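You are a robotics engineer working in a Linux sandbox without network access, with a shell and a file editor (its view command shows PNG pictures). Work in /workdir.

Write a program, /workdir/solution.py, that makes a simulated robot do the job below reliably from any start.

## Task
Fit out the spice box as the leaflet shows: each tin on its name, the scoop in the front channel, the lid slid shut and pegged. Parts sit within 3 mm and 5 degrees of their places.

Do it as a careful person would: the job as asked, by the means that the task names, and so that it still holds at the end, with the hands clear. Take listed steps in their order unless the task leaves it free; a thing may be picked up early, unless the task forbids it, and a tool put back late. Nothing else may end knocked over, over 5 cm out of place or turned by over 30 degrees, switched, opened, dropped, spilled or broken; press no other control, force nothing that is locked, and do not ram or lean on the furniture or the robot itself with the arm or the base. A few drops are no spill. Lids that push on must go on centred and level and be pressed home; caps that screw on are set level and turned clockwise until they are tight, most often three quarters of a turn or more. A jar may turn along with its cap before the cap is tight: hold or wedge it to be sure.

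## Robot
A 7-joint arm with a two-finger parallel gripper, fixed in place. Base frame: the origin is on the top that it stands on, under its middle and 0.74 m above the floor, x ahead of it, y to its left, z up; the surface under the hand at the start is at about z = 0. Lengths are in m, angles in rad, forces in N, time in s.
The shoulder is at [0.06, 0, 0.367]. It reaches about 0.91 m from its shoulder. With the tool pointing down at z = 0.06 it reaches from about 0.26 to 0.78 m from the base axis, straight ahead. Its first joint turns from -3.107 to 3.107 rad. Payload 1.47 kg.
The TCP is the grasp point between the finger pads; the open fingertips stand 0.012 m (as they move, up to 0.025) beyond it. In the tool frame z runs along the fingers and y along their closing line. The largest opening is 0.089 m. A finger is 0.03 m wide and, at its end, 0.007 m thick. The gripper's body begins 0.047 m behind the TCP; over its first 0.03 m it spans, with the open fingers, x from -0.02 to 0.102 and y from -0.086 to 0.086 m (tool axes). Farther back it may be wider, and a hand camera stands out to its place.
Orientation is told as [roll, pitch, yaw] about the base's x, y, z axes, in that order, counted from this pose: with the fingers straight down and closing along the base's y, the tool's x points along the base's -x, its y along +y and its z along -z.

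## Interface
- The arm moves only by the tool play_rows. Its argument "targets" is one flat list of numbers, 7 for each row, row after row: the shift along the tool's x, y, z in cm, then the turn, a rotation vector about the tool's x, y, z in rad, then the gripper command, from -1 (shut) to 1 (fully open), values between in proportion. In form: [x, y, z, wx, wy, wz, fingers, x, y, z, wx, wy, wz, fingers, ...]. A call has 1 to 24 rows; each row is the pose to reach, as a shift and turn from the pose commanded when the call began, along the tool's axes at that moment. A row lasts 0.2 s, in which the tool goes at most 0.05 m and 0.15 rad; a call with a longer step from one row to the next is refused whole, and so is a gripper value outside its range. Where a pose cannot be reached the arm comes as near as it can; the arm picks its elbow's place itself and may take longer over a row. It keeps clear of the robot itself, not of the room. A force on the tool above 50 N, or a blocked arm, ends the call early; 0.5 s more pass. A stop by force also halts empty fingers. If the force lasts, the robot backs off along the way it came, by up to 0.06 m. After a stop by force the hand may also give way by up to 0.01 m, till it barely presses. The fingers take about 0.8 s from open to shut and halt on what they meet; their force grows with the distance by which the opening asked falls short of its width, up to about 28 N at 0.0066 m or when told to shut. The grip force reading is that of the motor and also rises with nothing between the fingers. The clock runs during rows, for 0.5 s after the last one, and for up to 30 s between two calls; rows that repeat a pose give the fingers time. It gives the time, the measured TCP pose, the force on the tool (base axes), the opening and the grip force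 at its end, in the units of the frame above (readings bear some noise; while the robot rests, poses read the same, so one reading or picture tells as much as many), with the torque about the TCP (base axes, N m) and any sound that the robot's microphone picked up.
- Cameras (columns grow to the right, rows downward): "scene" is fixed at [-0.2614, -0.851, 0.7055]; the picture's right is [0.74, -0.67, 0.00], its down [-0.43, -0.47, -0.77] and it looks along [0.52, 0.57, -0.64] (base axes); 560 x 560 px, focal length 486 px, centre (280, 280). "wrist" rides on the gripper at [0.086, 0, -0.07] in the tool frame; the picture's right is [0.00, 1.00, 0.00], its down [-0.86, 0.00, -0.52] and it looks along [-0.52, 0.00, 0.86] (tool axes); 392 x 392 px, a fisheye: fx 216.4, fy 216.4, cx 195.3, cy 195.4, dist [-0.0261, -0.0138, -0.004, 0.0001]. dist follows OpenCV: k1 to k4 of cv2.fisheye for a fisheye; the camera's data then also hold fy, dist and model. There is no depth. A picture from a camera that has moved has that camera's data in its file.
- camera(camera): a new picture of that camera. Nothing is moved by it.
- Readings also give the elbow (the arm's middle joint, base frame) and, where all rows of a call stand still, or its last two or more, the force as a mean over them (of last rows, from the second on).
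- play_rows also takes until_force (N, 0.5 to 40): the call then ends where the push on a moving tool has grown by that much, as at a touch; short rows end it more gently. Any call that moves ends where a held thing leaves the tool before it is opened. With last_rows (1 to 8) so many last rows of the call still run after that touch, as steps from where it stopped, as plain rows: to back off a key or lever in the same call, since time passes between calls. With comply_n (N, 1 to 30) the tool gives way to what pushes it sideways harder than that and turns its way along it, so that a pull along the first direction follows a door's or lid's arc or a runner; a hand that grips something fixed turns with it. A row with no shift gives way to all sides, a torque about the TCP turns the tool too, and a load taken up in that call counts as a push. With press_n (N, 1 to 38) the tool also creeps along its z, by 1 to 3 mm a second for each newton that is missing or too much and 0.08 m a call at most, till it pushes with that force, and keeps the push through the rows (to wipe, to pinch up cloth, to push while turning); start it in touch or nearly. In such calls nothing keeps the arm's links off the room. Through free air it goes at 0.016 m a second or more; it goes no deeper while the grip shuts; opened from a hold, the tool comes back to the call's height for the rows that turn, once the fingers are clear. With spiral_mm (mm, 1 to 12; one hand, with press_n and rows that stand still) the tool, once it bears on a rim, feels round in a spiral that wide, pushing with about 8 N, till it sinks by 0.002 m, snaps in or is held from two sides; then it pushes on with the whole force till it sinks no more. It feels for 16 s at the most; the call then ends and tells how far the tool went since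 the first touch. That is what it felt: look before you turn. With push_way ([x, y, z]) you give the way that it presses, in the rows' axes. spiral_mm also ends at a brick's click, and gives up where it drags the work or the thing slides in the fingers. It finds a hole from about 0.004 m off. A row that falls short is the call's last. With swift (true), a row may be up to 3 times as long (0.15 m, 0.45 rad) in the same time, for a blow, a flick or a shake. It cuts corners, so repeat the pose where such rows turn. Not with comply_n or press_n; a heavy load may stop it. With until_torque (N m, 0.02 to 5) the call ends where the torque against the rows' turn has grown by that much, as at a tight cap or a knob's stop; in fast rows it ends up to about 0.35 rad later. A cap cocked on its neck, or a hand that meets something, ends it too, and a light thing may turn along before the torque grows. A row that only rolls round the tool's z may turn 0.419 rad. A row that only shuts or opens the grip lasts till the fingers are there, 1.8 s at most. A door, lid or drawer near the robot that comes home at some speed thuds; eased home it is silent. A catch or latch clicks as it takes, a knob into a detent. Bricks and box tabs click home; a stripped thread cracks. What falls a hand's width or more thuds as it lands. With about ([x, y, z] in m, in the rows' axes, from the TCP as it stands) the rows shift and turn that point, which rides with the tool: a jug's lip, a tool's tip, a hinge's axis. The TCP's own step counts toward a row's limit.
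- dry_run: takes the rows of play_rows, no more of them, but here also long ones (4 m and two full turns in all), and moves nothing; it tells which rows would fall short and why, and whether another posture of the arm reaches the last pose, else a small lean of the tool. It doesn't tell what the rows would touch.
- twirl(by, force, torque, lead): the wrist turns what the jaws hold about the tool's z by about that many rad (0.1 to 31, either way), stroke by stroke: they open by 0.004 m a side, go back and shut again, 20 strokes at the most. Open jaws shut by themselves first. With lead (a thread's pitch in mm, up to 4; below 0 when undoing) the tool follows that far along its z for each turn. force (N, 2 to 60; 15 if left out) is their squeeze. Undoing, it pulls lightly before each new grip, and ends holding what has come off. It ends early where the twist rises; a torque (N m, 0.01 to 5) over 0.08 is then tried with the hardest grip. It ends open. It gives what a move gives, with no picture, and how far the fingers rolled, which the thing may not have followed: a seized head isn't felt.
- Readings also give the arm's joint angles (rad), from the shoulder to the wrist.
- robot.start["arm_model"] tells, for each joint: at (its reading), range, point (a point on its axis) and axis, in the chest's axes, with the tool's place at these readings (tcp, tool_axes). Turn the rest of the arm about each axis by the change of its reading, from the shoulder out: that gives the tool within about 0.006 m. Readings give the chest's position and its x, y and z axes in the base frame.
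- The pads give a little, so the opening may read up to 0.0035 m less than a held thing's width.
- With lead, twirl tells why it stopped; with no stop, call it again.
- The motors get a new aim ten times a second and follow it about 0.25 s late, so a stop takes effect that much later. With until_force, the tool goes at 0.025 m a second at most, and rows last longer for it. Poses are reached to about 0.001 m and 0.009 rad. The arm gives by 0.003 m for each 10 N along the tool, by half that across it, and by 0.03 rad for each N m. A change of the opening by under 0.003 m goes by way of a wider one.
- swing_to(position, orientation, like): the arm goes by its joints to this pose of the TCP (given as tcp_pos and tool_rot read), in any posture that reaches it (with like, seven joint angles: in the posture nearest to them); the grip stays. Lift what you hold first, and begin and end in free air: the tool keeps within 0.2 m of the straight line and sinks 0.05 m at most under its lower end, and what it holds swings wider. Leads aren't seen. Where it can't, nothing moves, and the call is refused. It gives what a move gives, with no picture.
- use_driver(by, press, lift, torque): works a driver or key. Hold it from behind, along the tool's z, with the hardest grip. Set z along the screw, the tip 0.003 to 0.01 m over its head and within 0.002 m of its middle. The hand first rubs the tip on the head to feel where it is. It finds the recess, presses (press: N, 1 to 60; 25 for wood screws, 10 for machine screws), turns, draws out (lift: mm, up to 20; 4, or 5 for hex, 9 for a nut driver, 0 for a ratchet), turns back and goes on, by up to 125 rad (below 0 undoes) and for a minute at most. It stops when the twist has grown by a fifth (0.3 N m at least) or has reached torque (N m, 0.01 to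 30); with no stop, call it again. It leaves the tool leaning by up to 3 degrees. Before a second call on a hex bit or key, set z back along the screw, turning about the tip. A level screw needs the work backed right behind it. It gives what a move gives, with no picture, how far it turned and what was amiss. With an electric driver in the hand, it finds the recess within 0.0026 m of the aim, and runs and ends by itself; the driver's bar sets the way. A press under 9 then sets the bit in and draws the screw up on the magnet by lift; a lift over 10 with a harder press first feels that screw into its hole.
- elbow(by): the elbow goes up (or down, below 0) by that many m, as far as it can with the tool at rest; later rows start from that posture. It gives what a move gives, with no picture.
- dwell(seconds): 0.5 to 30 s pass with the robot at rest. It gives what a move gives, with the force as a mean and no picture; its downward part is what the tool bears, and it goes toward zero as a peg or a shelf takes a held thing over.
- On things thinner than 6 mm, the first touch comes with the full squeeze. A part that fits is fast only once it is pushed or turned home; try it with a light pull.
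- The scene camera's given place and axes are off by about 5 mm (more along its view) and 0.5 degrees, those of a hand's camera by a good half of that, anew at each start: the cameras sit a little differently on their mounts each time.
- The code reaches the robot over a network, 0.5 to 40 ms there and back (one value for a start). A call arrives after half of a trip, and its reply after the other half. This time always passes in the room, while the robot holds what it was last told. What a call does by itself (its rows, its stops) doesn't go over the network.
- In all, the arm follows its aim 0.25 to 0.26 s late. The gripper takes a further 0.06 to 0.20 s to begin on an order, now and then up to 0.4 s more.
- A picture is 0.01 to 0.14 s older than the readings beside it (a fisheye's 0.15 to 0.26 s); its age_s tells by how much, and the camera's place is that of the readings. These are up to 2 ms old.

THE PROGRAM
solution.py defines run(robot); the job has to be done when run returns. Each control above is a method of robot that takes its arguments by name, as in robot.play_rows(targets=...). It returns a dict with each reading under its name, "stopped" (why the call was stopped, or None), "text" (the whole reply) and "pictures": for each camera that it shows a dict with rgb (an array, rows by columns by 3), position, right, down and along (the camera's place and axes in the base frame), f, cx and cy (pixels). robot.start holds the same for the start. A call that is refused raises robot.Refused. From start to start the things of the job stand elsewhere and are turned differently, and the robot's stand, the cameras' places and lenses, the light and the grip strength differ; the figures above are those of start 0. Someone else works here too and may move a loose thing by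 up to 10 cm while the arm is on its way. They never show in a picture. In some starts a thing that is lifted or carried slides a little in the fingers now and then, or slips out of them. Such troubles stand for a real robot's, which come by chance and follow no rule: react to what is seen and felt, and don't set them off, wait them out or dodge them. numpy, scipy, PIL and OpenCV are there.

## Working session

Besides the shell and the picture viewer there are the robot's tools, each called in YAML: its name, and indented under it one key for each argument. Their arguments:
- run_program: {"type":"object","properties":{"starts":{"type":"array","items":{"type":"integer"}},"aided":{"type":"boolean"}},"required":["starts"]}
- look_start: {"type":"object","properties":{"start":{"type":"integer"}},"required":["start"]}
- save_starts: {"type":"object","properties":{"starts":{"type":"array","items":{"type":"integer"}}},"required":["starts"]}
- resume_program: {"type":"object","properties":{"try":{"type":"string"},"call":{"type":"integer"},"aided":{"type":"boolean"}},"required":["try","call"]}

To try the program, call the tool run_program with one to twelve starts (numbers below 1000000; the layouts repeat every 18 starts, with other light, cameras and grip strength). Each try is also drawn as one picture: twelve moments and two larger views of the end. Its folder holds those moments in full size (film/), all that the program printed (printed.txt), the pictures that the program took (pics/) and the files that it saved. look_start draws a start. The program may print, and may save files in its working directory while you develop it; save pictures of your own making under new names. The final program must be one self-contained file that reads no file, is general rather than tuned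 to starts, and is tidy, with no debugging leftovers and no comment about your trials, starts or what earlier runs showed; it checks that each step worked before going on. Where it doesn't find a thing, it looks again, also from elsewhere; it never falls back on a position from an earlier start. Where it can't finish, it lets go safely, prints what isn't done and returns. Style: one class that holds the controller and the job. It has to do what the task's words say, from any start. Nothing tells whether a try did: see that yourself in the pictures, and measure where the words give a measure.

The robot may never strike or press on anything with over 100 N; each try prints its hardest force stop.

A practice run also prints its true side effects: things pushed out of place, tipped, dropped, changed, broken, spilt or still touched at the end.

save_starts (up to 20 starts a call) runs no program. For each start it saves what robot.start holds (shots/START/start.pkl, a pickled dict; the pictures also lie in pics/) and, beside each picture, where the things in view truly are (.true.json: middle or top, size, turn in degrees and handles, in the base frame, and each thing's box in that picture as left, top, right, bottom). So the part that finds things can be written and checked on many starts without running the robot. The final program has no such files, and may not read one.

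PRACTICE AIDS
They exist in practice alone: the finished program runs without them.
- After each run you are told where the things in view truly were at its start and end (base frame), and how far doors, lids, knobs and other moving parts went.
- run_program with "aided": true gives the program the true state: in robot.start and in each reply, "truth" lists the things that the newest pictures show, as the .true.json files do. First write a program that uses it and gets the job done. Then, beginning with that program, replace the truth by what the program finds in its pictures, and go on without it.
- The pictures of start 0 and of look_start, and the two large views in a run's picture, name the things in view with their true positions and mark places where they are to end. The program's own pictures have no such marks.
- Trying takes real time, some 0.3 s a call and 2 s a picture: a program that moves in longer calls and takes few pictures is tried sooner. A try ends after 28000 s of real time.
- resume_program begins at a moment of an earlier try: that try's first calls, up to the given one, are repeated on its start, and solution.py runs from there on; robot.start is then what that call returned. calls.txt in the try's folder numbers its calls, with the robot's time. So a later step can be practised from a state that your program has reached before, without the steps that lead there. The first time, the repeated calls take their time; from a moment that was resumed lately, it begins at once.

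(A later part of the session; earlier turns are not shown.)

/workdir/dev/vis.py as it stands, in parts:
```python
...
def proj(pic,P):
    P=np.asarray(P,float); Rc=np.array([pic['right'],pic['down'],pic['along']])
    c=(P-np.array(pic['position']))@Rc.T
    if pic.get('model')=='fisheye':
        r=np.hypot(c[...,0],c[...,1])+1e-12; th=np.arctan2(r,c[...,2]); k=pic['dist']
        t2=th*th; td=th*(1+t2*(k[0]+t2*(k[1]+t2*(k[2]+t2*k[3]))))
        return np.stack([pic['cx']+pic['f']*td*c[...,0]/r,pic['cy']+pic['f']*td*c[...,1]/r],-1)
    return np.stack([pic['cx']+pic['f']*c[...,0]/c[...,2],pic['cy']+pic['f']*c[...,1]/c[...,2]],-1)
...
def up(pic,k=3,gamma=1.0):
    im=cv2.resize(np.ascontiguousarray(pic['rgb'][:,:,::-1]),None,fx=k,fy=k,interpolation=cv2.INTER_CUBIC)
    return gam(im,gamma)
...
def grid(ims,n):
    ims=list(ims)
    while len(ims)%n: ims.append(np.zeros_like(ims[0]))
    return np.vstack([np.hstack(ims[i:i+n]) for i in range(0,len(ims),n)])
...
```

run_program:
  starts: [28,29,30,31,32,33,34,35]
  aided: true

```text
start 28: the program ran to its end; ended at 85 s after 87 calls; force stops 0; side effects: none; picture: runs/012_start28/film.png
truly, at the start (base frame, m): spice box middle [0.307, -0.151, 0.035], turned -93.0 degrees; long divider middle [0.399, -0.431, 0.032], turned -93.0 degrees; short divider middle [0.462, -0.364, 0.032], turned -93.0 degrees; short divider middle [0.455, -0.503, 0.032], turned -93.0 degrees; turmeric tin middle [0.317, 0.102, 0.033], turned -74.0 degrees; chilli tin middle [0.401, 0.019, 0.033], turned -92.0 degrees; cumin tin middle [0.317, 0.184, 0.033], turned -83.0 degrees; kokum tin middle [0.402, 0.101, 0.033], turned -101.0 degrees; salt tin middle [0.316, 0.02, 0.033], turned -65.0 degrees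; coriander tin middle [0.402, 0.183, 0.033], turned -110.0 degrees; spice scoop middle [0.232, 0.102, 0.022], turned -90.0 degrees; sliding lid middle [0.263, -0.4, 0.024], turned -93.0 degrees; lid peg middle [0.247, -0.612, 0.018], turned 150.0 degrees; spice box leaflet middle [0.612, -0.026, 0.133], turned -87.0 degrees; tin board middle [0.327, 0.102, 0.008], turned -90.0 degrees
truly, at the end (base frame, m): spice box middle [0.307, -0.151, 0.035], turned -93.0 degrees; long divider middle [0.399, -0.431, 0.032], turned -93.0 degrees; short divider middle [0.462, -0.364, 0.032], turned -93.0 degrees; short divider middle [0.455, -0.503, 0.032], turned -93.0 degrees; turmeric tin middle [0.317, 0.102, 0.033], turned -74.0 degrees; chilli tin middle [0.401, 0.019, 0.033], turned -92.0 degrees; cumin tin middle [0.317, 0.184, 0.033], turned -83.0 degrees; kokum tin middle [0.402, 0.101, 0.033], turned -101.0 degrees; salt tin middle [0.316, 0.02, 0.033], turned -65.0 degrees; coriander tin middle [0.402, 0.183, 0.033], turned -110.0 degrees; spice scoop middle [0.232, 0.102, 0.022], turned -90.0 degrees; sliding lid middle [0.263, -0.4, 0.024], turned -93.0 degrees; lid peg middle [0.247, -0.612, 0.018], turned 150.0 degrees; divider board middle [0.334, -0.427, 0.016], turned -93.0 degrees
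q0 [1.5, -0.8, -1.2, 2.3, -0.7, 1.3, -2.5]
swivel [-0.5, -1.0, -0.5, 2.8, -0.6, 0.9, 0.5]
elbow [0.5, -1.3] [0.2, -1.1] 1.1 [ 0.    -0.     0.001]
elbow [0.4, -0.9] [0.3, -0.8] 0.9 [-0.    -0.     0.001]
[-1.0, 0.9, -0.4, 1.4, 0.4, 0.9, -1.4] 85.0

start 29: the program ran to its end; ended at 85 s after 89 calls; force stops 0; side effects: none; picture: runs/012_start29/film.png
truly, at the start (base frame, m): spice box middle [0.309, 0.222, 0.035], turned -92.0 degrees; long divider middle [0.412, -0.04, 0.032], turned -89.0 degrees; short divider middle [0.47, 0.032, 0.032], turned -89.0 degrees; short divider middle [0.473, -0.108, 0.032], turned -89.0 degrees; turmeric tin middle [0.295, 0.535, 0.033], turned -80.0 degrees; chilli tin middle [0.371, 0.444, 0.033], turned -98.0 degrees; cumin tin middle [0.304, 0.616, 0.033], turned -89.0 degrees; kokum tin middle [0.38, 0.526, 0.033], turned -107.0 degrees; salt tin middle [0.287, 0.453, 0.033], turned -71.0 degrees; coriander tin middle [0.388, 0.607, 0.033], turned -116.0 degrees; spice scoop middle [0.211, 0.543, 0.022], turned -96.0 degrees; sliding lid middle [0.274, -0.019, 0.024], turned -89.0 degrees; lid peg middle [0.258, -0.214, 0.018], turned 174.0 degrees; spice box leaflet middle [0.563, 0.406, 0.133], turned -91.0 degrees; tin board middle [0.305, 0.534, 0.008], turned -96.0 degrees
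truly, at the end (base frame, m): spice box middle [0.309, 0.222, 0.035], turned -92.0 degrees; long divider middle [0.412, -0.04, 0.032], turned -89.0 degrees; short divider middle [0.47, 0.032, 0.032], turned -89.0 degrees; short divider middle [0.473, -0.108, 0.032], turned -89.0 degrees; turmeric tin middle [0.295, 0.535, 0.033], turned -80.0 degrees; chilli tin middle [0.371, 0.444, 0.033], turned -98.0 degrees; cumin tin middle [0.304, 0.616, 0.033], turned -89.0 degrees; kokum tin middle [0.38, 0.526, 0.033], turned -107.0 degrees; salt tin middle [0.287, 0.453, 0.033], turned -71.0 degrees; coriander tin middle [0.388, 0.607, 0.033], turned -116.0 degrees; spice scoop middle [0.211, 0.543, 0.022], turned -96.0 degrees; sliding lid middle [0.274, -0.019, 0.024], turned -89.0 degrees; lid peg middle [0.258, -0.214, 0.018], turned 174.0 degrees; divider board middle [0.347, -0.041, 0.016], turned -89.0 degrees
q0 [0.6, -0.1, 0.1, 2.1, 0.0, 1.1, -2.4]
swivel [0.5, -1.0, 0.5, 2.8, 0.6, 0.9, -0.5]
swivel [-0.6, -1.0, -0.4, 2.8, -0.6, 0.9, 0.4]
elbow [-0.4, 1.2] [-0.2, 0.4] 1.6 [-0.     0.     0.002]
elbow [0.2, -0.7] [0.2, -0.7] 0.8 [ 0.002  0.001 -0.   ]
elbow [0.3, -0.6] [0.2, -0.1] 1.3 [-0.001  0.     0.001]
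[-0.3, -0.1, -0.5, 2.9, -0.1, 0.3, -1.1] 85.2

start 30: the program ran to its end; ended at 81 s after 85 calls; force stops 0; side effects: none; picture: runs/012_start30/film.png
truly, at the start (base frame, m): spice box middle [0.284, 0.235, 0.035], turned -63.0 degrees; long divider middle [0.406, -0.047, 0.032], turned -90.0 degrees; short divider middle [0.466, 0.023, 0.032], turned -90.0 degrees; short divider middle [0.466, -0.117, 0.032], turned -90.0 degrees; turmeric tin middle [0.348, 0.536, 0.033], turned -140.0 degrees; chilli tin middle [0.421, 0.457, 0.033], turned -91.0 degrees; cumin tin middle [0.333, 0.619, 0.033], turned -82.0 degrees; kokum tin middle [0.433, 0.54, 0.033], turned -154.0 degrees; salt tin middle [0.336, 0.455, 0.033], turned -64.0 degrees; coriander tin middle [0.418, 0.621, 0.033], turned -109.0 degrees; spice scoop middle [0.238, 0.542, 0.021], turned -123.0 degrees; sliding lid middle [0.269, -0.023, 0.024], turned -90.0 degrees; lid peg middle [0.261, -0.233, 0.018], turned -142.0 degrees; tin board middle [0.345, 0.537, 0.008], turned -89.0 degrees
truly, at the end (base frame, m): spice box middle [0.284, 0.235, 0.035], turned -63.0 degrees; long divider middle [0.406, -0.047, 0.032], turned -90.0 degrees; short divider middle [0.466, 0.023, 0.032], turned -90.0 degrees; short divider middle [0.466, -0.117, 0.032], turned -90.0 degrees; turmeric tin middle [0.348, 0.536, 0.033], turned -140.0 degrees; chilli tin middle [0.421, 0.457, 0.033], turned -91.0 degrees; cumin tin middle [0.333, 0.619, 0.033], turned -82.0 degrees; kokum tin middle [0.433, 0.54, 0.033], turned -154.0 degrees; salt tin middle [0.336, 0.455, 0.033], turned -64.0 degrees; coriander tin middle [0.418, 0.621, 0.033], turned -109.0 degrees; spice scoop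 middle [0.238, 0.542, 0.021], turned -123.0 degrees; sliding lid middle [0.269, -0.023, 0.024], turned -90.0 degrees; lid peg middle [0.261, -0.233, 0.018], turned -142.0 degrees; divider board middle [0.341, -0.047, 0.016], turned -90.0 degrees
q0 [1.4, -0.1, 0.1, 2.3, 0.0, 0.9, -1.7]
elbow [-0.4, 1.1] [-0.3, 0.9] 1.0 [ 0.003 -0.002 -0.003]
elbow [-0.2, 0.7] [-0.2, 0.7] 0.8 [0.    0.002 0.002]
elbow [-0.3, -0.8] [-0.2, -0.4] 1.2 [ 0.001  0.001 -0.001]
[-0.5, -0.0, -0.4, 2.8, -0.0, 0.3, -1.2] 81.1

start 31: the program ran to its end; ended at 79 s after 87 calls; force stops 0; side effects: none; picture: runs/012_start31/film.png
truly, at the start (base frame, m): spice box middle [0.328, 0.28, 0.035], turned -86.0 degrees; long divider middle [0.408, 0.005, 0.032], turned -93.0 degrees; short divider middle [0.471, 0.072, 0.032], turned -93.0 degrees; short divider middle [0.464, -0.068, 0.032], turned -93.0 degrees; turmeric tin middle [0.304, 0.541, 0.033], turned -78.0 degrees; chilli tin middle [0.384, 0.435, 0.033], turned -29.0 degrees; cumin tin middle [0.31, 0.639, 0.033], turned 100.0 degrees; kokum tin middle [0.389, 0.534, 0.033], turned -105.0 degrees; salt tin middle [0.298, 0.459, 0.033], turned -69.0 degrees; coriander tin middle [0.395, 0.616, 0.033], turned -114.0 degrees; spice scoop middle [0.219, 0.547, 0.022], turned -94.0 degrees; sliding lid middle [0.272, 0.036, 0.024], turned -93.0 degrees; lid peg middle [0.258, -0.098, 0.029], turned -93.0 degrees; divider board middle [0.343, 0.008, 0.016], turned -93.0 degrees; spice box leaflet middle [0.594, 0.441, 0.133], turned -87.0 degrees; tin board middle [0.314, 0.54, 0.008], turned -94.0 degrees
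truly, at the end (base frame, m): spice box middle [0.328, 0.28, 0.035], turned -86.0 degrees; long divider middle [0.408, 0.005, 0.032], turned -93.0 degrees; short divider middle [0.471, 0.072, 0.032], turned -93.0 degrees; short divider middle [0.464, -0.068, 0.032], turned -93.0 degrees; turmeric tin middle [0.304, 0.541, 0.033], turned -78.0 degrees; chilli tin middle [0.384, 0.435, 0.033], turned -29.0 degrees; cumin tin middle [0.31, 0.639, 0.033], turned 100.0 degrees; kokum tin middle [0.389, 0.534, 0.033], turned -105.0 degrees; salt tin middle [0.298, 0.459, 0.033], turned -69.0 degrees; coriander tin middle [0.395, 0.616, 0.033], turned -114.0 degrees; spice scoop middle [0.219, 0.547, 0.022], turned -94.0 degrees; sliding lid middle [0.272, 0.036, 0.024], turned -93.0 degrees; lid peg middle [0.258, -0.098, 0.029], turned -93.0 degrees; divider board middle [0.343, 0.008, 0.016], turned -93.0 degrees
q0 [0.8, -0.4, -0.1, 2.6, -0.1, 0.9, -2.4]
swivel [0.6, -1.0, 0.4, 2.8, 0.6, 0.9, -0.4]
elbow [-0.2, 1.5] [-0.1, 1.4] 0.9 [-0.001  0.001  0.003]
elbow [0.2, 1.3] [0.1, 1.2] 1.0 [ 0.003 -0.     0.001]
elbow [-0.5, 0.8] [-0.3, 0.3] 1.3 [-0.     0.001 -0.002]
[-0.1, -0.2, -0.5, 3.0, -0.4, 0.3, -1.0] 78.7

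start 32: the program ran to its end; ended at 91 s after 89 calls; force stops 0; side effects: none; picture: runs/012_start32/film.png
truly, at the start (base frame, m): spice box middle [0.274, 0.238, 0.035], turned -77.0 degrees; long divider middle [0.379, -0.054, 0.032], turned -91.0 degrees; short divider middle [0.44, 0.016, 0.032], turned -91.0 degrees; short divider middle [0.438, -0.124, 0.032], turned -91.0 degrees; turmeric tin middle [0.285, 0.528, 0.033], turned -87.0 degrees; chilli tin middle [0.35, 0.43, 0.033], turned -105.0 degrees; cumin tin middle [0.303, 0.608, 0.033], turned -96.0 degrees; kokum tin middle [0.384, 0.497, 0.033], turned 148.0 degrees; salt tin middle [0.267, 0.448, 0.033], turned -78.0 degrees; coriander tin middle [0.386, 0.59, 0.033], turned -123.0 degrees; spice scoop middle [0.202, 0.547, 0.022], turned -103.0 degrees; sliding lid middle [0.261, -0.002, 0.024], turned 72.0 degrees; lid peg middle [0.212, -0.232, 0.018], turned -100.0 degrees; spice box leaflet middle [0.559, 0.362, 0.133], turned -91.0 degrees; tin board middle [0.295, 0.526, 0.008], turned -103.0 degrees
truly, at the end (base frame, m): spice box middle [0.274, 0.238, 0.035], turned -77.0 degrees; long divider middle [0.379, -0.054, 0.032], turned -91.0 degrees; short divider middle [0.44, 0.016, 0.032], turned -91.0 degrees; short divider middle [0.438, -0.124, 0.032], turned -91.0 degrees; turmeric tin middle [0.285, 0.528, 0.033], turned -87.0 degrees; chilli tin middle [0.35, 0.43, 0.033], turned -105.0 degrees; cumin tin middle [0.303, 0.608, 0.033], turned -96.0 degrees; kokum tin middle [0.384, 0.497, 0.033], turned 148.0 degrees; salt tin middle [0.267, 0.448, 0.033], turned -78.0 degrees; coriander tin middle [0.386, 0.59, 0.033], turned -123.0 degrees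; spice scoop middle [0.202, 0.547, 0.022], turned -103.0 degrees; sliding lid middle [0.261, -0.002, 0.024], turned 72.0 degrees; lid peg middle [0.212, -0.232, 0.018], turned -100.0 degrees; divider board middle [0.314, -0.053, 0.016], turned -91.0 degrees
q0 [0.9, -0.2, 0.1, 2.2, 0.0, 1.1, -2.1]
elbow [-0.4, 1.1] [-0.3, 0.7] 1.2 [-0.003 -0.001 -0.001]
elbow [-0.2, -1.3] [-0.1, -0.9] 1.1 [-0.001 -0.    -0.   ]
elbow [0.0, -0.8] [0.0, -0.8] 0.8 [0.    0.001 0.001]
elbow [0.3, -0.8] [0.2, -0.3] 1.2 [ 0.001 -0.001  0.   ]
[-0.5, -0.1, -0.5, 2.9, -0.2, 0.3, -1.1] 91.4

start 33: the program ran to its end; ended at 79 s after 87 calls; force stops 0; side effects: none; picture: runs/012_start33/film.png
truly, at the start (base frame, m): spice box middle [0.293, 0.242, 0.035], turned -103.0 degrees; long divider middle [0.359, -0.041, 0.032], turned -92.0 degrees; short divider middle [0.421, 0.028, 0.032], turned -92.0 degrees; short divider middle [0.417, -0.112, 0.032], turned -92.0 degrees; turmeric tin middle [0.278, 0.53, 0.033], turned -61.0 degrees; chilli tin middle [0.379, 0.469, 0.033], turned -79.0 degrees; cumin tin middle [0.26, 0.61, 0.033], turned -70.0 degrees; kokum tin middle [0.361, 0.549, 0.033], turned -88.0 degrees; salt tin middle [0.296, 0.45, 0.033], turned -52.0 degrees; coriander tin middle [0.343, 0.629, 0.033], turned -97.0 degrees; spice scoop middle [0.195, 0.512, 0.022], turned -77.0 degrees; sliding lid middle [0.223, -0.013, 0.024], turned -92.0 degrees; lid peg middle [0.199, -0.2, 0.018], turned 178.0 degrees; tin board middle [0.288, 0.532, 0.008], turned -77.0 degrees
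truly, at the end (base frame, m): spice box middle [0.293, 0.242, 0.035], turned -103.0 degrees; long divider middle [0.359, -0.041, 0.032], turned -92.0 degrees; short divider middle [0.421, 0.028, 0.032], turned -92.0 degrees; short divider middle [0.417, -0.112, 0.032], turned -92.0 degrees; turmeric tin middle [0.278, 0.53, 0.033], turned -61.0 degrees; chilli tin middle [0.379, 0.469, 0.033], turned -79.0 degrees; cumin tin middle [0.26, 0.61, 0.033], turned -70.0 degrees; kokum tin middle [0.361, 0.549, 0.033], turned -88.0 degrees; salt tin middle [0.296, 0.45, 0.033], turned -52.0 degrees; coriander tin middle [0.343, 0.629, 0.033], turned -97.0 degrees; spice scoop middle [0.195, 0.512, 0.022], turned -77.0 degrees; sliding lid middle [0.223, -0.013, 0.024], turned -92.0 degrees; lid peg middle [0.199, -0.2, 0.018], turned 178.0 degrees; divider board middle [0.294, -0.039, 0.016], turned -92.0 degrees
q0 [1.5, -0.2, 0.1, 2.2, 0.0, 1.2, -1.6]
elbow [-0.4, 1.2] [-0.2, 0.8] 1.1 [-0.005  0.001  0.001]
elbow [-0.1, 0.6] [-0.1, 0.6] 0.8 [ 0.001 -0.     0.001]
elbow [0.1, -0.6] [0.1, -0.6] 0.8 [0.003 0.003 0.002]
elbow [-0.5, -0.7] [-0.4, -0.0] 1.4 [-0.001 -0.     0.001]
[-1.0, -0.2, 0.1, 3.0, 0.1, 0.3, -1.3] 78.5

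start 34: the program ran to its end; ended at 83 s after 88 calls; force stops 0; side effects: none; picture: runs/012_start34/film.png
truly, at the start (base frame, m): spice box middle [0.314, 0.098, 0.035], turned -25.0 degrees; long divider middle [0.608, -0.022, 0.032], turned -44.0 degrees; short divider middle [0.6, 0.07, 0.032], turned -44.0 degrees; short divider middle [0.7, -0.028, 0.032], turned -44.0 degrees; turmeric tin middle [0.156, 0.334, 0.033], turned -21.0 degrees; chilli tin middle [0.272, 0.353, 0.033], turned -39.0 degrees; cumin tin middle [0.086, 0.375, 0.033], turned 155.0 degrees; kokum tin middle [0.207, 0.402, 0.033], turned -48.0 degrees; salt tin middle [0.221, 0.285, 0.033], turned -12.0 degrees; coriander tin middle [0.141, 0.451, 0.033], turned -57.0 degrees; spice scoop middle [0.105, 0.266, 0.022], turned -37.0 degrees; sliding lid middle [0.495, -0.103, 0.024], turned -44.0 degrees; lid peg middle [0.624, -0.235, 0.007], turned 148.0 degrees; divider board middle [0.562, -0.068, 0.016], turned -44.0 degrees
truly, at the end (base frame, m): spice box middle [0.314, 0.098, 0.035], turned -25.0 degrees; long divider middle [0.608, -0.022, 0.032], turned -44.0 degrees; short divider middle [0.6, 0.07, 0.032], turned -44.0 degrees; short divider middle [0.7, -0.028, 0.032], turned -44.0 degrees; turmeric tin middle [0.156, 0.334, 0.033], turned -21.0 degrees; chilli tin middle [0.272, 0.353, 0.033], turned -39.0 degrees; cumin tin middle [0.086, 0.375, 0.033], turned 155.0 degrees; kokum tin middle [0.207, 0.402, 0.033], turned -48.0 degrees; salt tin middle [0.221, 0.285, 0.033], turned -12.0 degrees; coriander tin middle [0.141, 0.451, 0.033], turned -57.0 degrees; spice scoop middle [0.105, 0.266, 0.022], turned -37.0 degrees; sliding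 lid middle [0.495, -0.103, 0.024], turned -44.0 degrees; lid peg middle [0.624, -0.235, 0.007], turned 148.0 degrees; divider board middle [0.562, -0.068, 0.016], turned -44.0 degrees
q0 [1.4, -0.9, -1.0, 2.3, -0.7, 1.4, -2.4]
swivel [-0.5, -1.0, -0.5, 2.8, -0.6, 0.9, 0.4]
elbow [-0.5, 0.8] [-0.4, 0.5] 1.0 [-0.001  0.001 -0.003]
elbow [0.5, -1.3] [0.2, -1.1] 1.2 [-0.002  0.001 -0.001]
elbow [0.4, -0.9] [0.3, -0.8] 0.9 [0.001 0.002 0.001]
[-0.1, 0.8, -0.3, 1.6, 0.3, 0.8, -1.4] 82.7

start 35: the program ran to its end; ended at 77 s after 85 calls; force stops 0; side effects: none; picture: runs/012_start35/film.png
truly, at the start (base frame, m): spice box middle [0.289, 0.208, 0.035], turned -112.0 degrees; long divider middle [0.366, -0.066, 0.032], turned -89.0 degrees; short divider middle [0.425, 0.005, 0.032], turned -89.0 degrees; short divider middle [0.427, -0.135, 0.032], turned -89.0 degrees; turmeric tin middle [0.277, 0.51, 0.033], turned -83.0 degrees; chilli tin middle [0.348, 0.415, 0.033], turned -101.0 degrees; cumin tin middle [0.29, 0.591, 0.033], turned -92.0 degrees; kokum tin middle [0.361, 0.496, 0.033], turned -110.0 degrees; salt tin middle [0.264, 0.429, 0.033], turned -74.0 degrees; coriander tin middle [0.374, 0.577, 0.033], turned -119.0 degrees; spice scoop middle [0.193, 0.523, 0.022], turned -99.0 degrees; sliding lid middle [0.229, -0.044, 0.024], turned -89.0 degrees; lid peg middle [0.199, -0.245, 0.018], turned -175.0 degrees; tin board middle [0.287, 0.508, 0.008], turned -99.0 degrees
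truly, at the end (base frame, m): spice box middle [0.289, 0.208, 0.035], turned -112.0 degrees; long divider middle [0.366, -0.066, 0.032], turned -89.0 degrees; short divider middle [0.425, 0.005, 0.032], turned -89.0 degrees; short divider middle [0.427, -0.135, 0.032], turned -89.0 degrees; turmeric tin middle [0.277, 0.51, 0.033], turned -83.0 degrees; chilli tin middle [0.348, 0.415, 0.033], turned -101.0 degrees; cumin tin middle [0.29, 0.591, 0.033], turned -92.0 degrees; kokum tin middle [0.361, 0.496, 0.033], turned -110.0 degrees; salt tin middle [0.264, 0.429, 0.033], turned -74.0 degrees; coriander tin middle [0.374, 0.577, 0.033], turned -119.0 degrees; spice scoop middle [0.193, 0.523, 0.022], turned -99.0 degrees; sliding lid middle [0.229, -0.044, 0.024], turned -89.0 degrees; lid peg middle [0.199, -0.245, 0.018], turned -175.0 degrees; divider board middle [0.301, -0.067, 0.016], turned -89.0 degrees
q0 [1.3, 0.1, 0.1, 2.1, -0.0, 0.9, -1.7]
elbow [-0.5, 1.1] [-0.3, 0.6] 1.2 [-0.004 -0.     0.001]
elbow [0.0, -0.7] [0.0, -0.7] 0.8 [ 0.     0.    -0.002]
elbow [-0.5, -0.8] [-0.5, -0.3] 1.2 [-0.001  0.002  0.001]
[-0.6, -0.1, -0.5, 2.9, -0.2, 0.3, -1.1] 77.5
```

```bash
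cd /workdir; cat > dev/ds.py <<'E'
import sys,glob,pickle; sys.path.insert(0,'/workdir/dev')
from vis import *
def load(s):
    f=sorted(glob.glob(f'/workdir/runs/01[012]_start{s}/log.pkl'))[-1]
    return pickle.load(open(f,'rb'))
E
python -c "
import sys; sys.path.insert(0,'dev')
from ds import *
ims=[]
for s in (18,20,24,30,34):
    L,T=load(s); ims+=[up(l['pic'],1.25) for l in L if l['tag']=='survey']
cv2.imwrite('v/a.png',grid(ims[:16],4))
"
```

```text
(no output)
```

View /workdir/v/a.png

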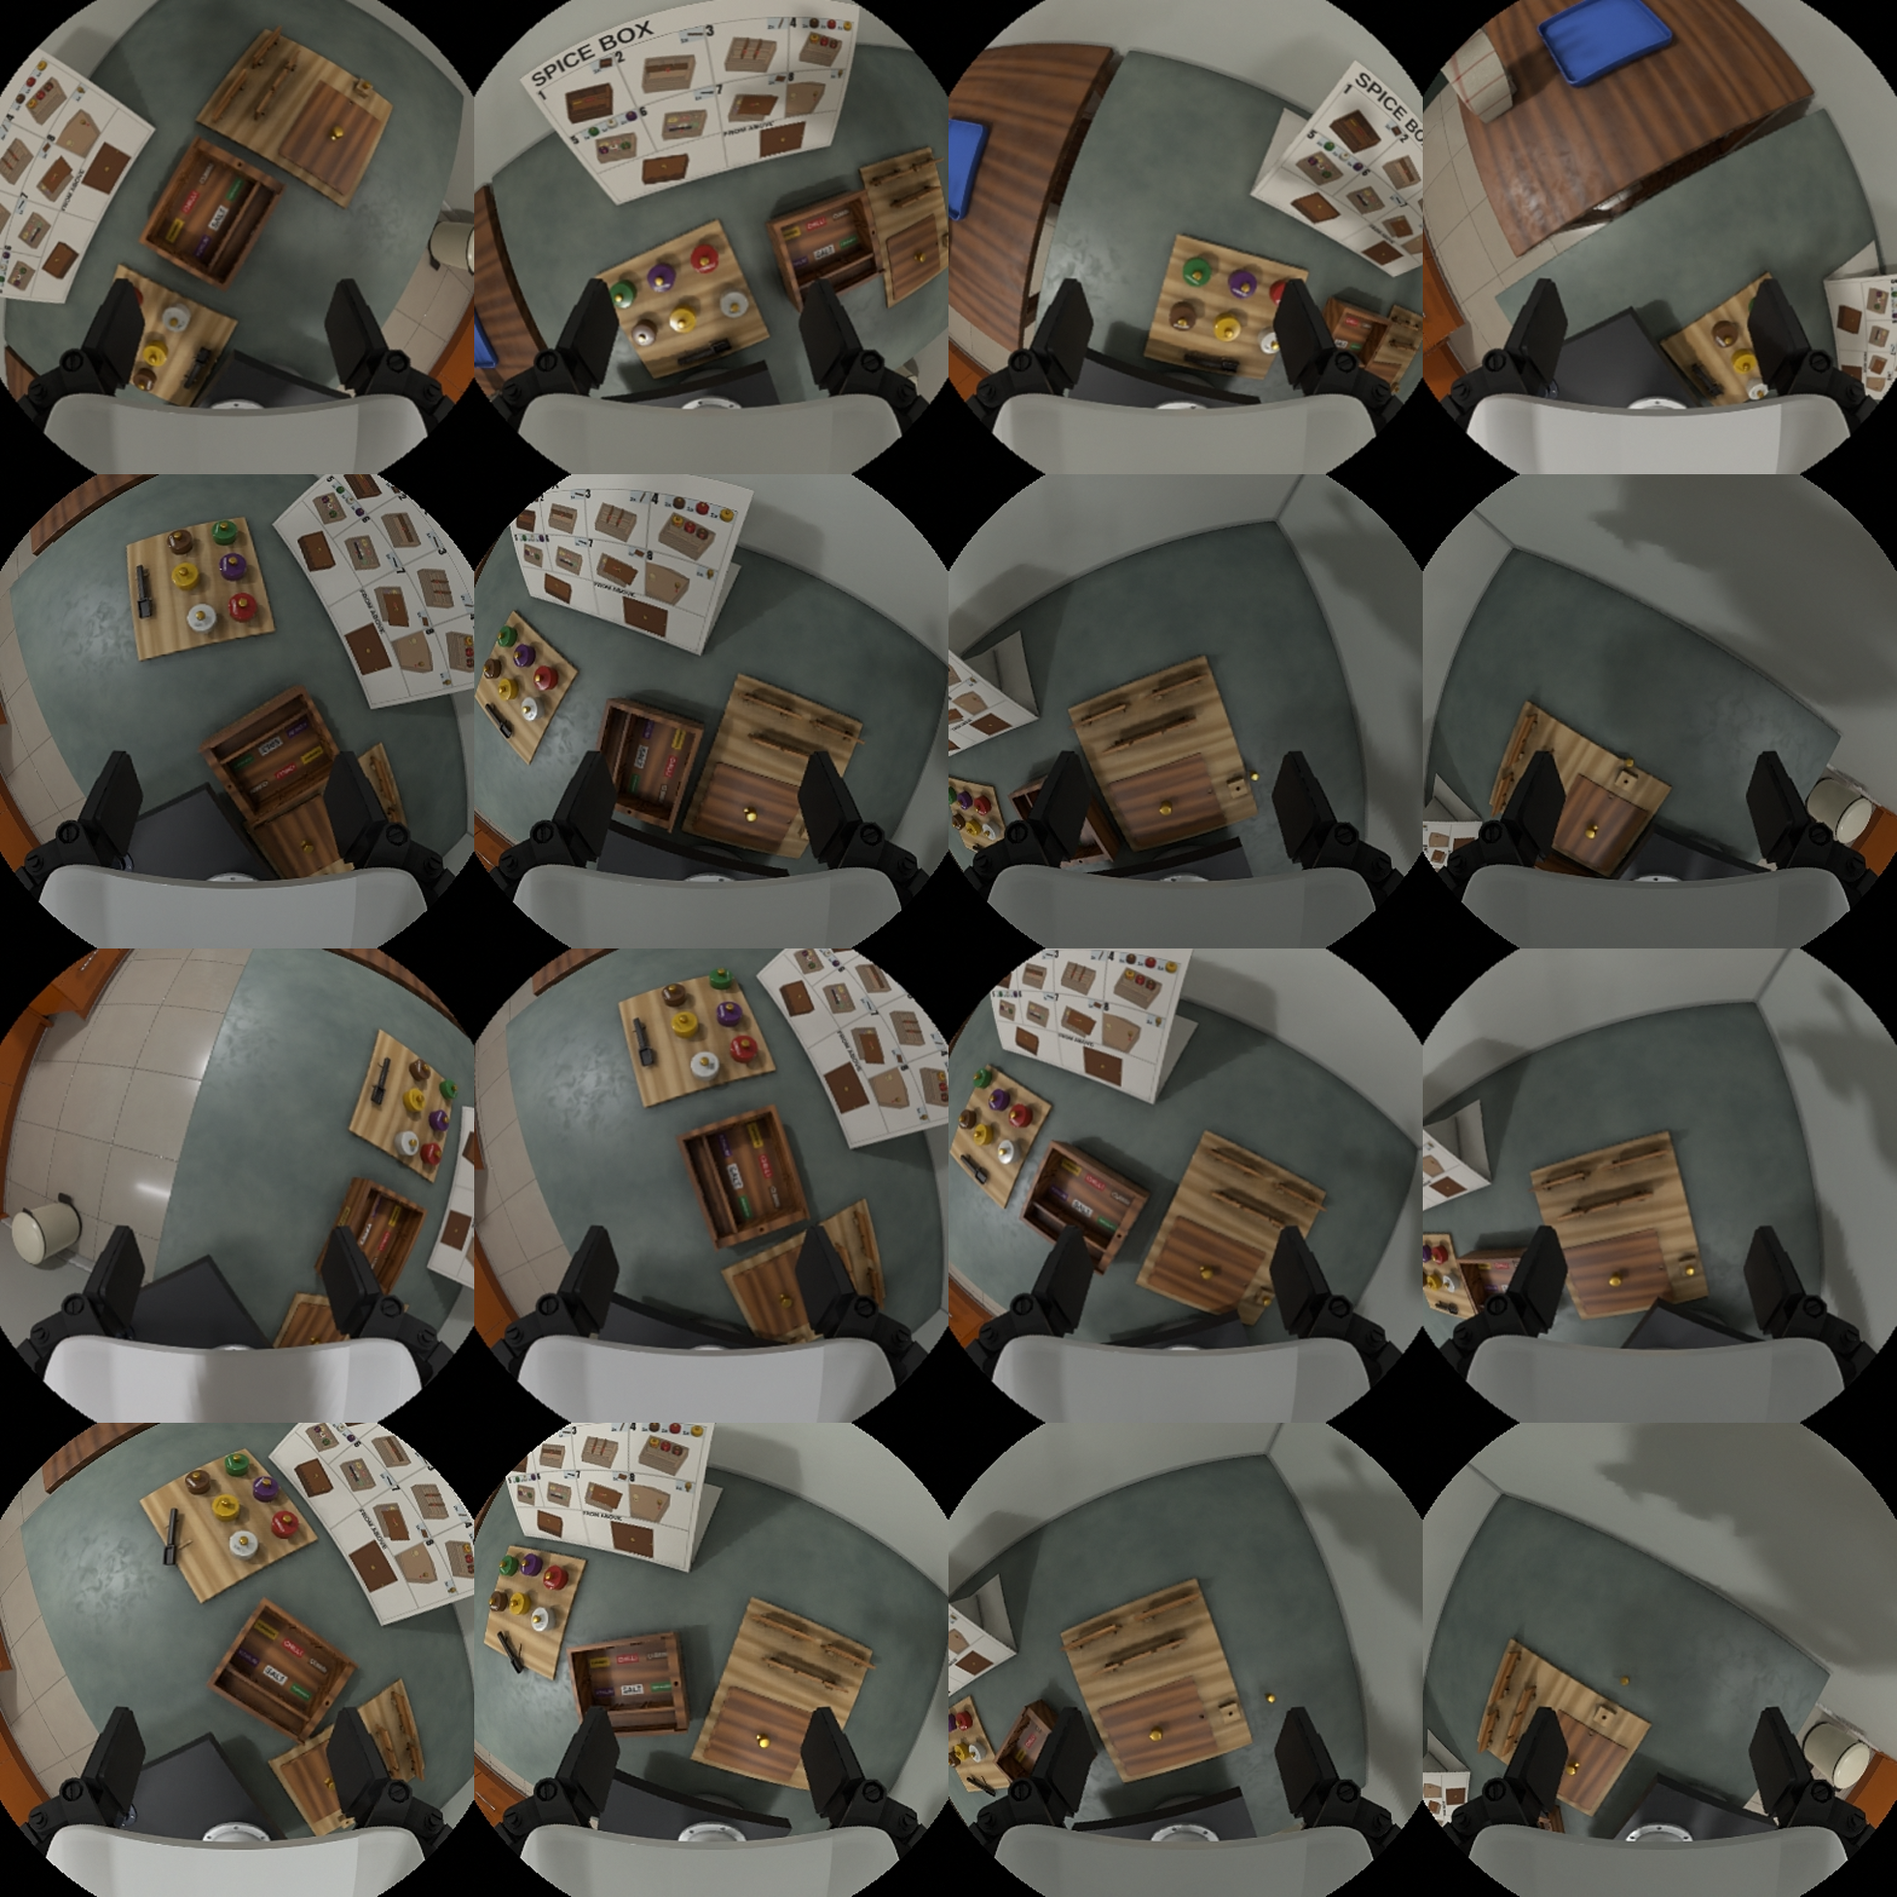

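```bash
cd /workdir; python -c "
import sys; sys.path.insert(0,'dev')
from ds import *
L=pickle.load(open('runs/009_start9/log.pkl','rb'))
cv2.imwrite('v/a.png',grid([up(L[i]['pic'],1.6,0.75) for i in (1,5,12,13,36,37,38,50,52)],3))
"
```

```text
(no output)
```

View /workdir/v/a.png

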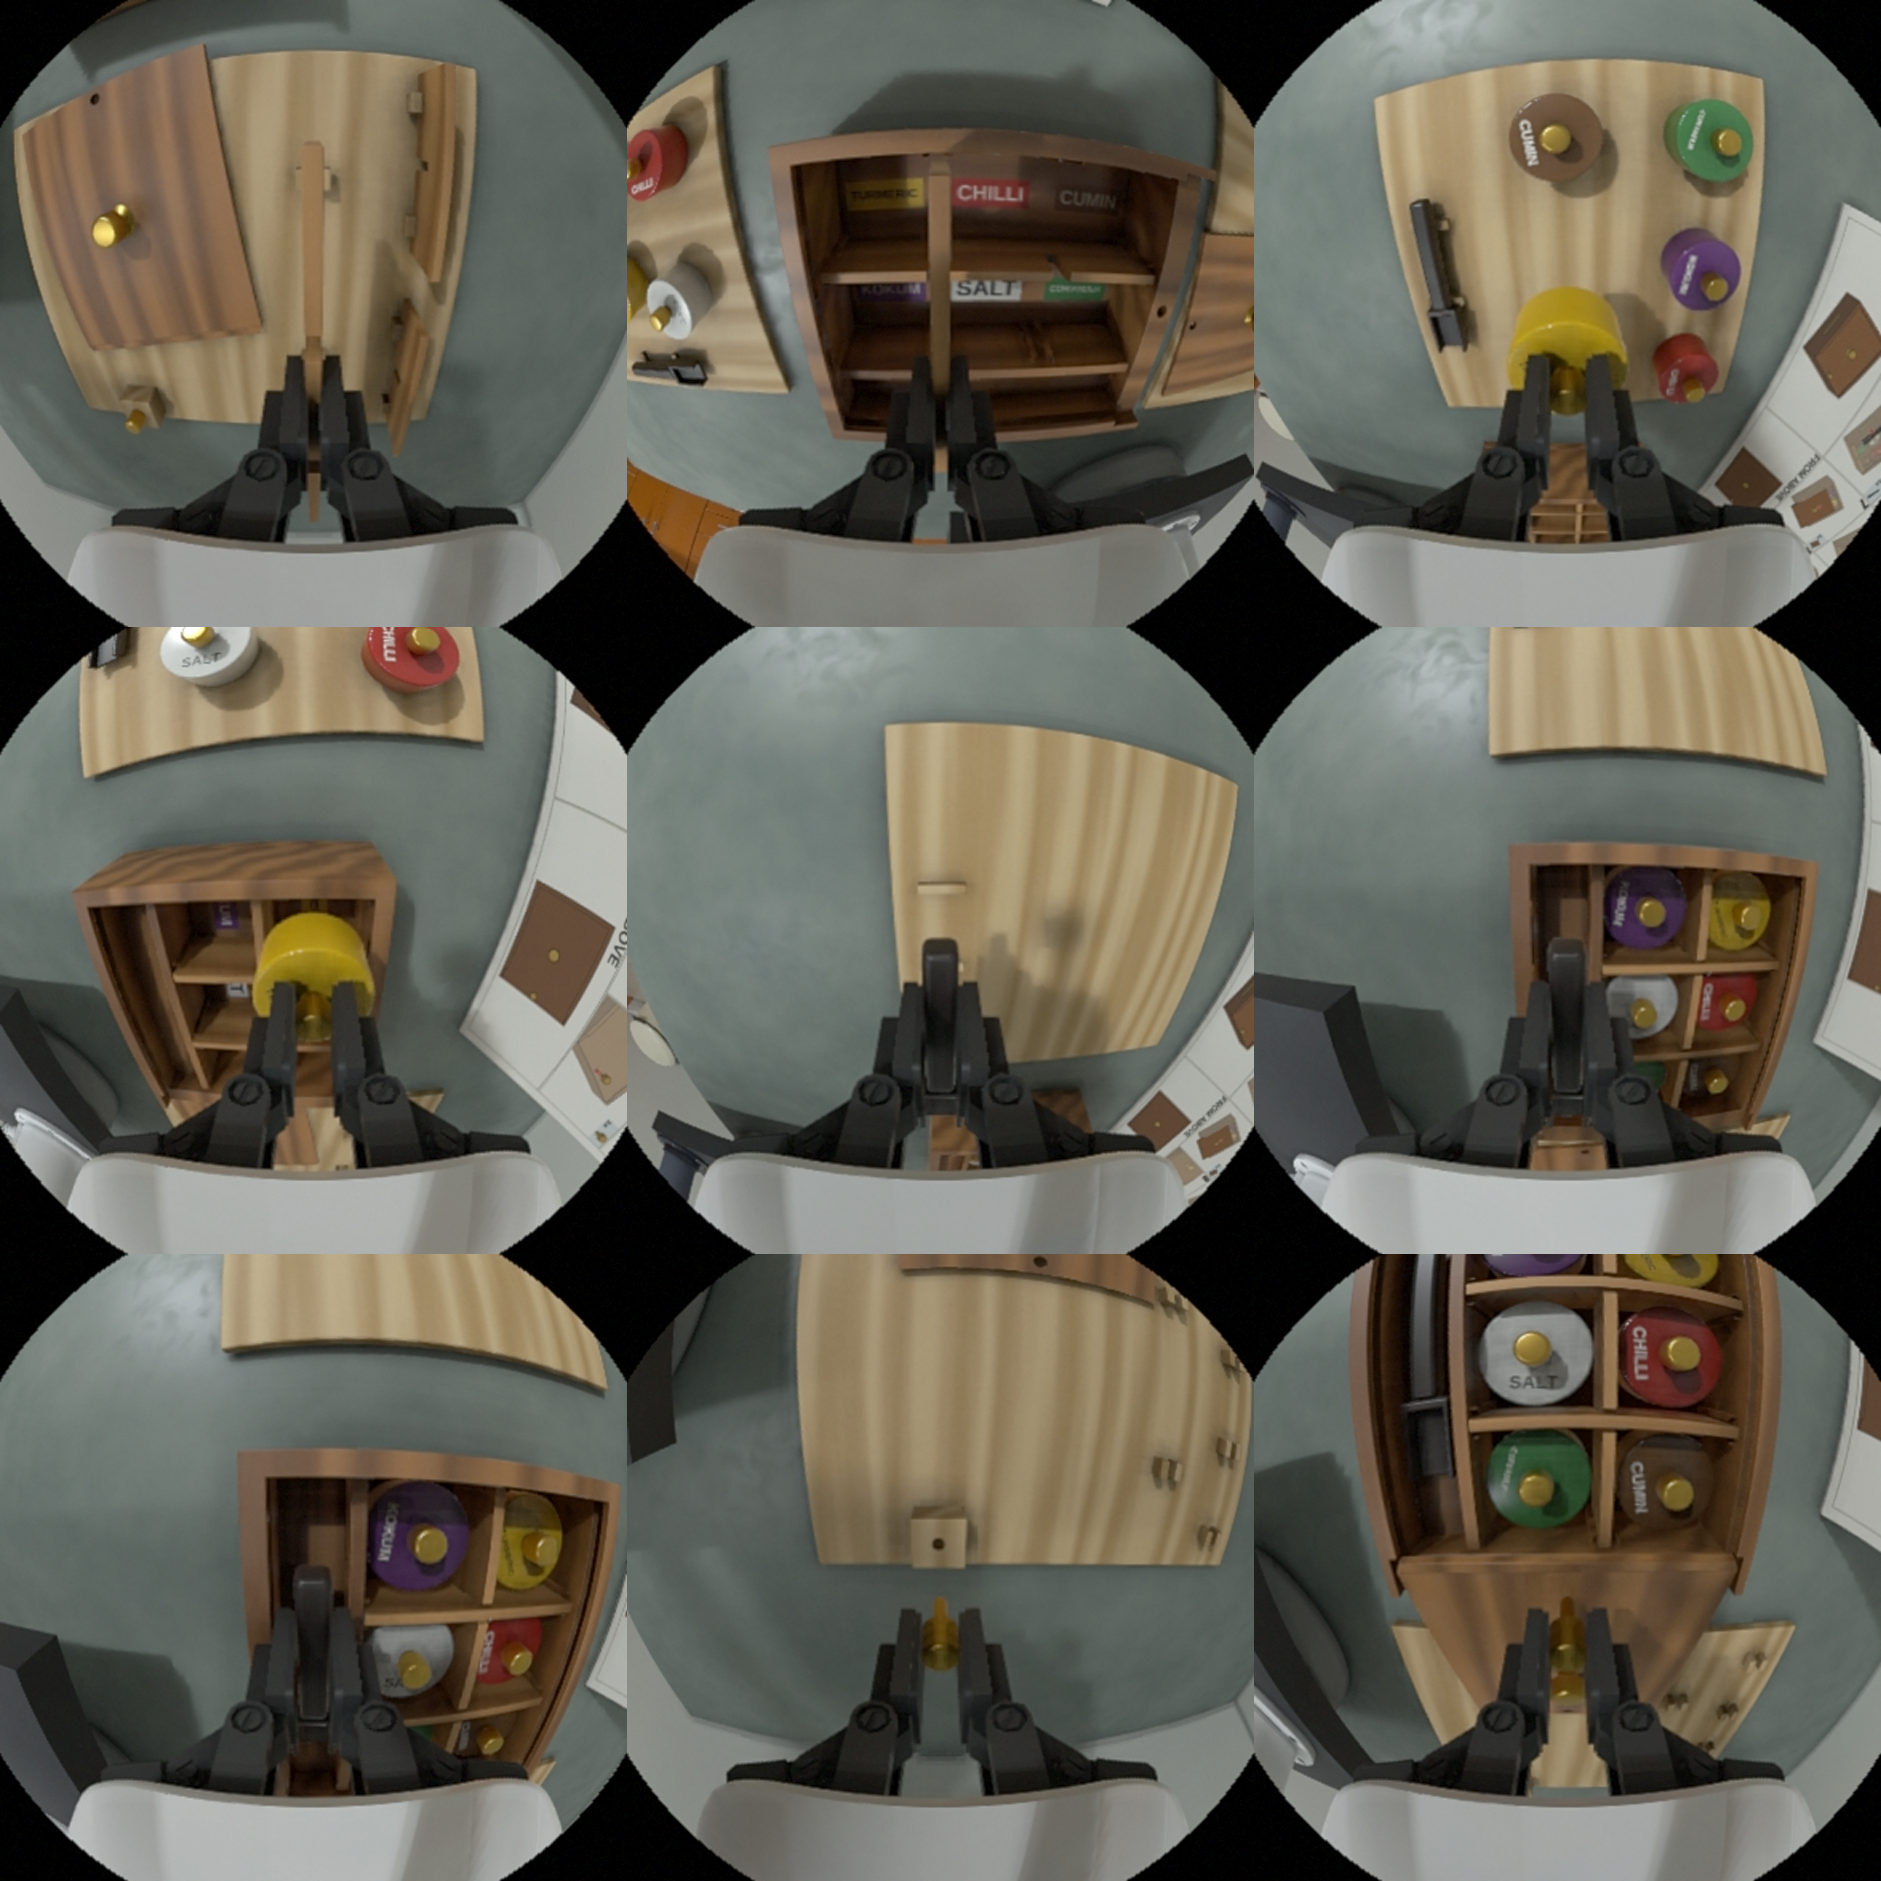

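```bash
cd /workdir; cat > dev/c1.py <<'E'
from ds import *
import collections
D=collections.defaultdict(list)
def feat(rgb):
    l=np.log(rgb.astype('f4')+6); return np.stack([l[...,0]-l[...,1],l[...,1]-l[...,2],l.mean(-1)],-1)
for s in range(18,36):
    L,T=load(s)
    S=[l for l in L if l['tag']=='survey']
    F=np.concatenate([feat(l['pic']['rgb'][40:230,60:330]).reshape(-1,3) for l in S])
    W=np.median(np.concatenate([feat(l['pic']['rgb'][350:385,120:270]).reshape(-1,3) for l in S]),0)
    m=(F[:,0]-W[0]<-0.05)&(F[:,0]-W[0]>-0.3)&(np.abs(F[:,1]-W[1])<0.2)
    tab=np.median(F[m],0); print(s,'white',W.round(2),'table',tab.round(2),m.mean().round(2))
    for l in L:
        f=feat(cv2.GaussianBlur(l['pic']['rgb'],(0,0),0.7))-tab
        for t in T:
            c=np.array(t['centre']); y=np.radians(t['yaw']); X=np.array([np.cos(y),np.sin(y),0]);Y=np.array([-X[1],X[0],0]); n=t['name']; c[2]=0
            def add(k,pts):
                P=np.array([c+a*X/1e3+b*Y/1e3+[0,0,z/1e3] for a,b,z in pts]); uv=proj(l['pic'],P)
                ok=(uv[:,0]>30)&(uv[:,0]<360)&(uv[:,1]>20)&(uv[:,1]<215)
                if ok.all(): D[k].append(np.median(f[uv[:,1].round().astype(int),uv[:,0].round().astype(int)],0))
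            if n.endswith('tin'):
                add(n,[(16*np.cos(a),16*np.sin(a),40) for a in np.arange(0,6.2,.4)]); add('knob',[(0,0,55),(2,2,55),(-2,-2,55)])
            if n=='sliding lid': add(n,[(a,b,15) for a in(-60,-30,30,60) for b in(-55,-25,25,55)])
            if n=='spice box':
                add('box floor',[(a,b,10) for a in(-40,0,40) for b in(10,17,24)]); add('box rim',[(a,b,69) for a in(-60,0,60) for b in(-76,76)])
            if n=='long divider' and 'div' in l['tag']:
                add('div top',[(a,0,54) for a in(-60,-10,10,60)]); add('board',[(a,b,10) for a in(-115,-105,105,115) for b in(-10,10)])
            if n=='spice scoop': add(n,[(a,0,25) for a in(-40,-20,0,30,40)])
            if n=='lid peg': add(n,[(0,0,t['foot_top_z'][1]*1e3-3)])
for k,v in D.items():
    v=np.array(v); print('%-14s'%k,len(v),*[np.percentile(v[:,i],[3,20,50,80,97]).round(2) for i in range(3)])
E
python dev/c1.py; python -c "
import pickle;G=pickle.load(open('dev/g9.pkl','rb'))[0];print({k:round(float(v),2) for k,v in G.items()})"
```

```text
18 white [0.01 0.06 4.91] table [-0.06  0.1   4.5 ] 0.34
19 white [0.01 0.07 4.76] table [-0.06  0.11  4.35] 0.39
20 white [-0.02  0.04  4.63] table [-0.09  0.07  4.24] 0.44
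21 white [-0.02  0.06  4.9 ] table [-0.09  0.09  4.48] 0.38
22 white [-0.01  0.07  4.88] table [-0.08  0.1   4.43] 0.42
23 white [-0.04  0.02  4.72] table [-0.11  0.05  4.22] 0.44
24 white [-0.01  0.02  4.89] table [-0.08  0.06  4.39] 0.49
25 white [-0.02  0.1   4.99] table [-0.09  0.13  4.5 ] 0.39
26 white [-0.12  0.01  4.83] table [-0.19  0.04  4.42] 0.46
27 white [0.   0.1  4.99] table [-0.07  0.14  4.5 ] 0.39
28 white [0.   0.1  4.87] table [-0.07  0.14  4.43] 0.39
29 white [0.03 0.1  4.83] table [-0.04  0.14  4.36] 0.39
30 white [-0.02  0.05  4.78] table [-0.08  0.08  4.4 ] 0.44
31 white [-0.02  0.07  4.73] table [-0.09  0.1   4.28] 0.39
32 white [-0.06  0.02  4.76] table [-0.13  0.05  4.35] 0.4
33 white [-0.06  0.04  4.86] table [-0.13  0.07  4.4 ] 0.39
34 white [0.02 0.09 4.72] table [-0.05  0.13  4.31] 0.37
35 white [-0.22 -0.07  4.84] table [-0.29 -0.05  4.37] 0.43
box floor      100 [0.41 0.43 0.46 0.48 0.49] [0.21 0.26 0.32 0.38 0.42] [-0.53 -0.16 -0.08  0.02  0.07]
sliding lid    43 [0.4  0.41 0.43 0.44 0.45] [0.22 0.25 0.29 0.33 0.35] [-0.26 -0.14  0.01  0.06  0.15]
lid peg        58 [0.13 0.23 0.3  0.33 0.39] [0.39 0.51 0.76 0.91 1.09] [-0.63 -0.28 -0.06  0.55  0.99]
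box rim        44 [0.31 0.39 0.41 0.43 0.45] [0.16 0.22 0.24 0.28 0.33] [-0.41 -0.22 -0.06  0.03  0.09]
chilli tin     82 [0.75 0.93 1.   1.07 1.13] [0.03 0.04 0.06 0.07 0.11] [-0.5  -0.35 -0.26 -0.19 -0.02]
knob           649 [0.17 0.3  0.33 0.34 0.43] [0.23 0.65 0.86 0.92 0.99] [-0.38 -0.16 -0.04  0.1   0.53]
salt tin       131 [0.08 0.08 0.09 0.09 0.11] [-0.05 -0.04 -0.03 -0.03 -0.02] [0.51 0.66 0.72 0.8  0.89]
turmeric tin   142 [0.29 0.3  0.31 0.31 0.32] [0.91 1.17 1.24 1.33 1.4 ] [-0.08  0.03  0.12  0.19  0.29]
cumin tin      108 [0.31 0.37 0.39 0.41 0.43] [0.22 0.25 0.27 0.3  0.33] [-0.47 -0.31 -0.23 -0.16 -0.04]
kokum tin      81 [0.41 0.45 0.48 0.51 0.53] [-0.63 -0.6  -0.54 -0.46 -0.31] [-0.38 -0.23 -0.17 -0.11 -0.04]
coriander tin  66 [-0.45 -0.44 -0.41 -0.35 -0.24] [0.43 0.44 0.45 0.47 0.48] [-0.37 -0.26 -0.16 -0.1  -0.04]
spice scoop    99 [0.1  0.11 0.13 0.17 0.22] [-0.08 -0.05 -0.04  0.01  0.12] [-0.94 -0.68 -0.45 -0.23  0.05]
div top        36 [0.32 0.37 0.39 0.41 0.52] [0.26 0.29 0.34 0.41 0.59] [-0.57 -0.42  0.    0.2   0.34]
{'lx': -3.44, 'ly': 17.14, 'px': 56.97, 'py': 56.95, 'lw': 20.96, 'lh': 8.01, 'lz': 10.71, 'hx': 95.48, 'hy': 80.43, 'ix': -86.62, 'iy': 71.62, 'rz': 69.0, 'wx': 79.47, 'wz': 58.11, 'p0': -37.46, 'p1': -43.29, 'pz': 54.34, 'hx2': 95.5}
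```

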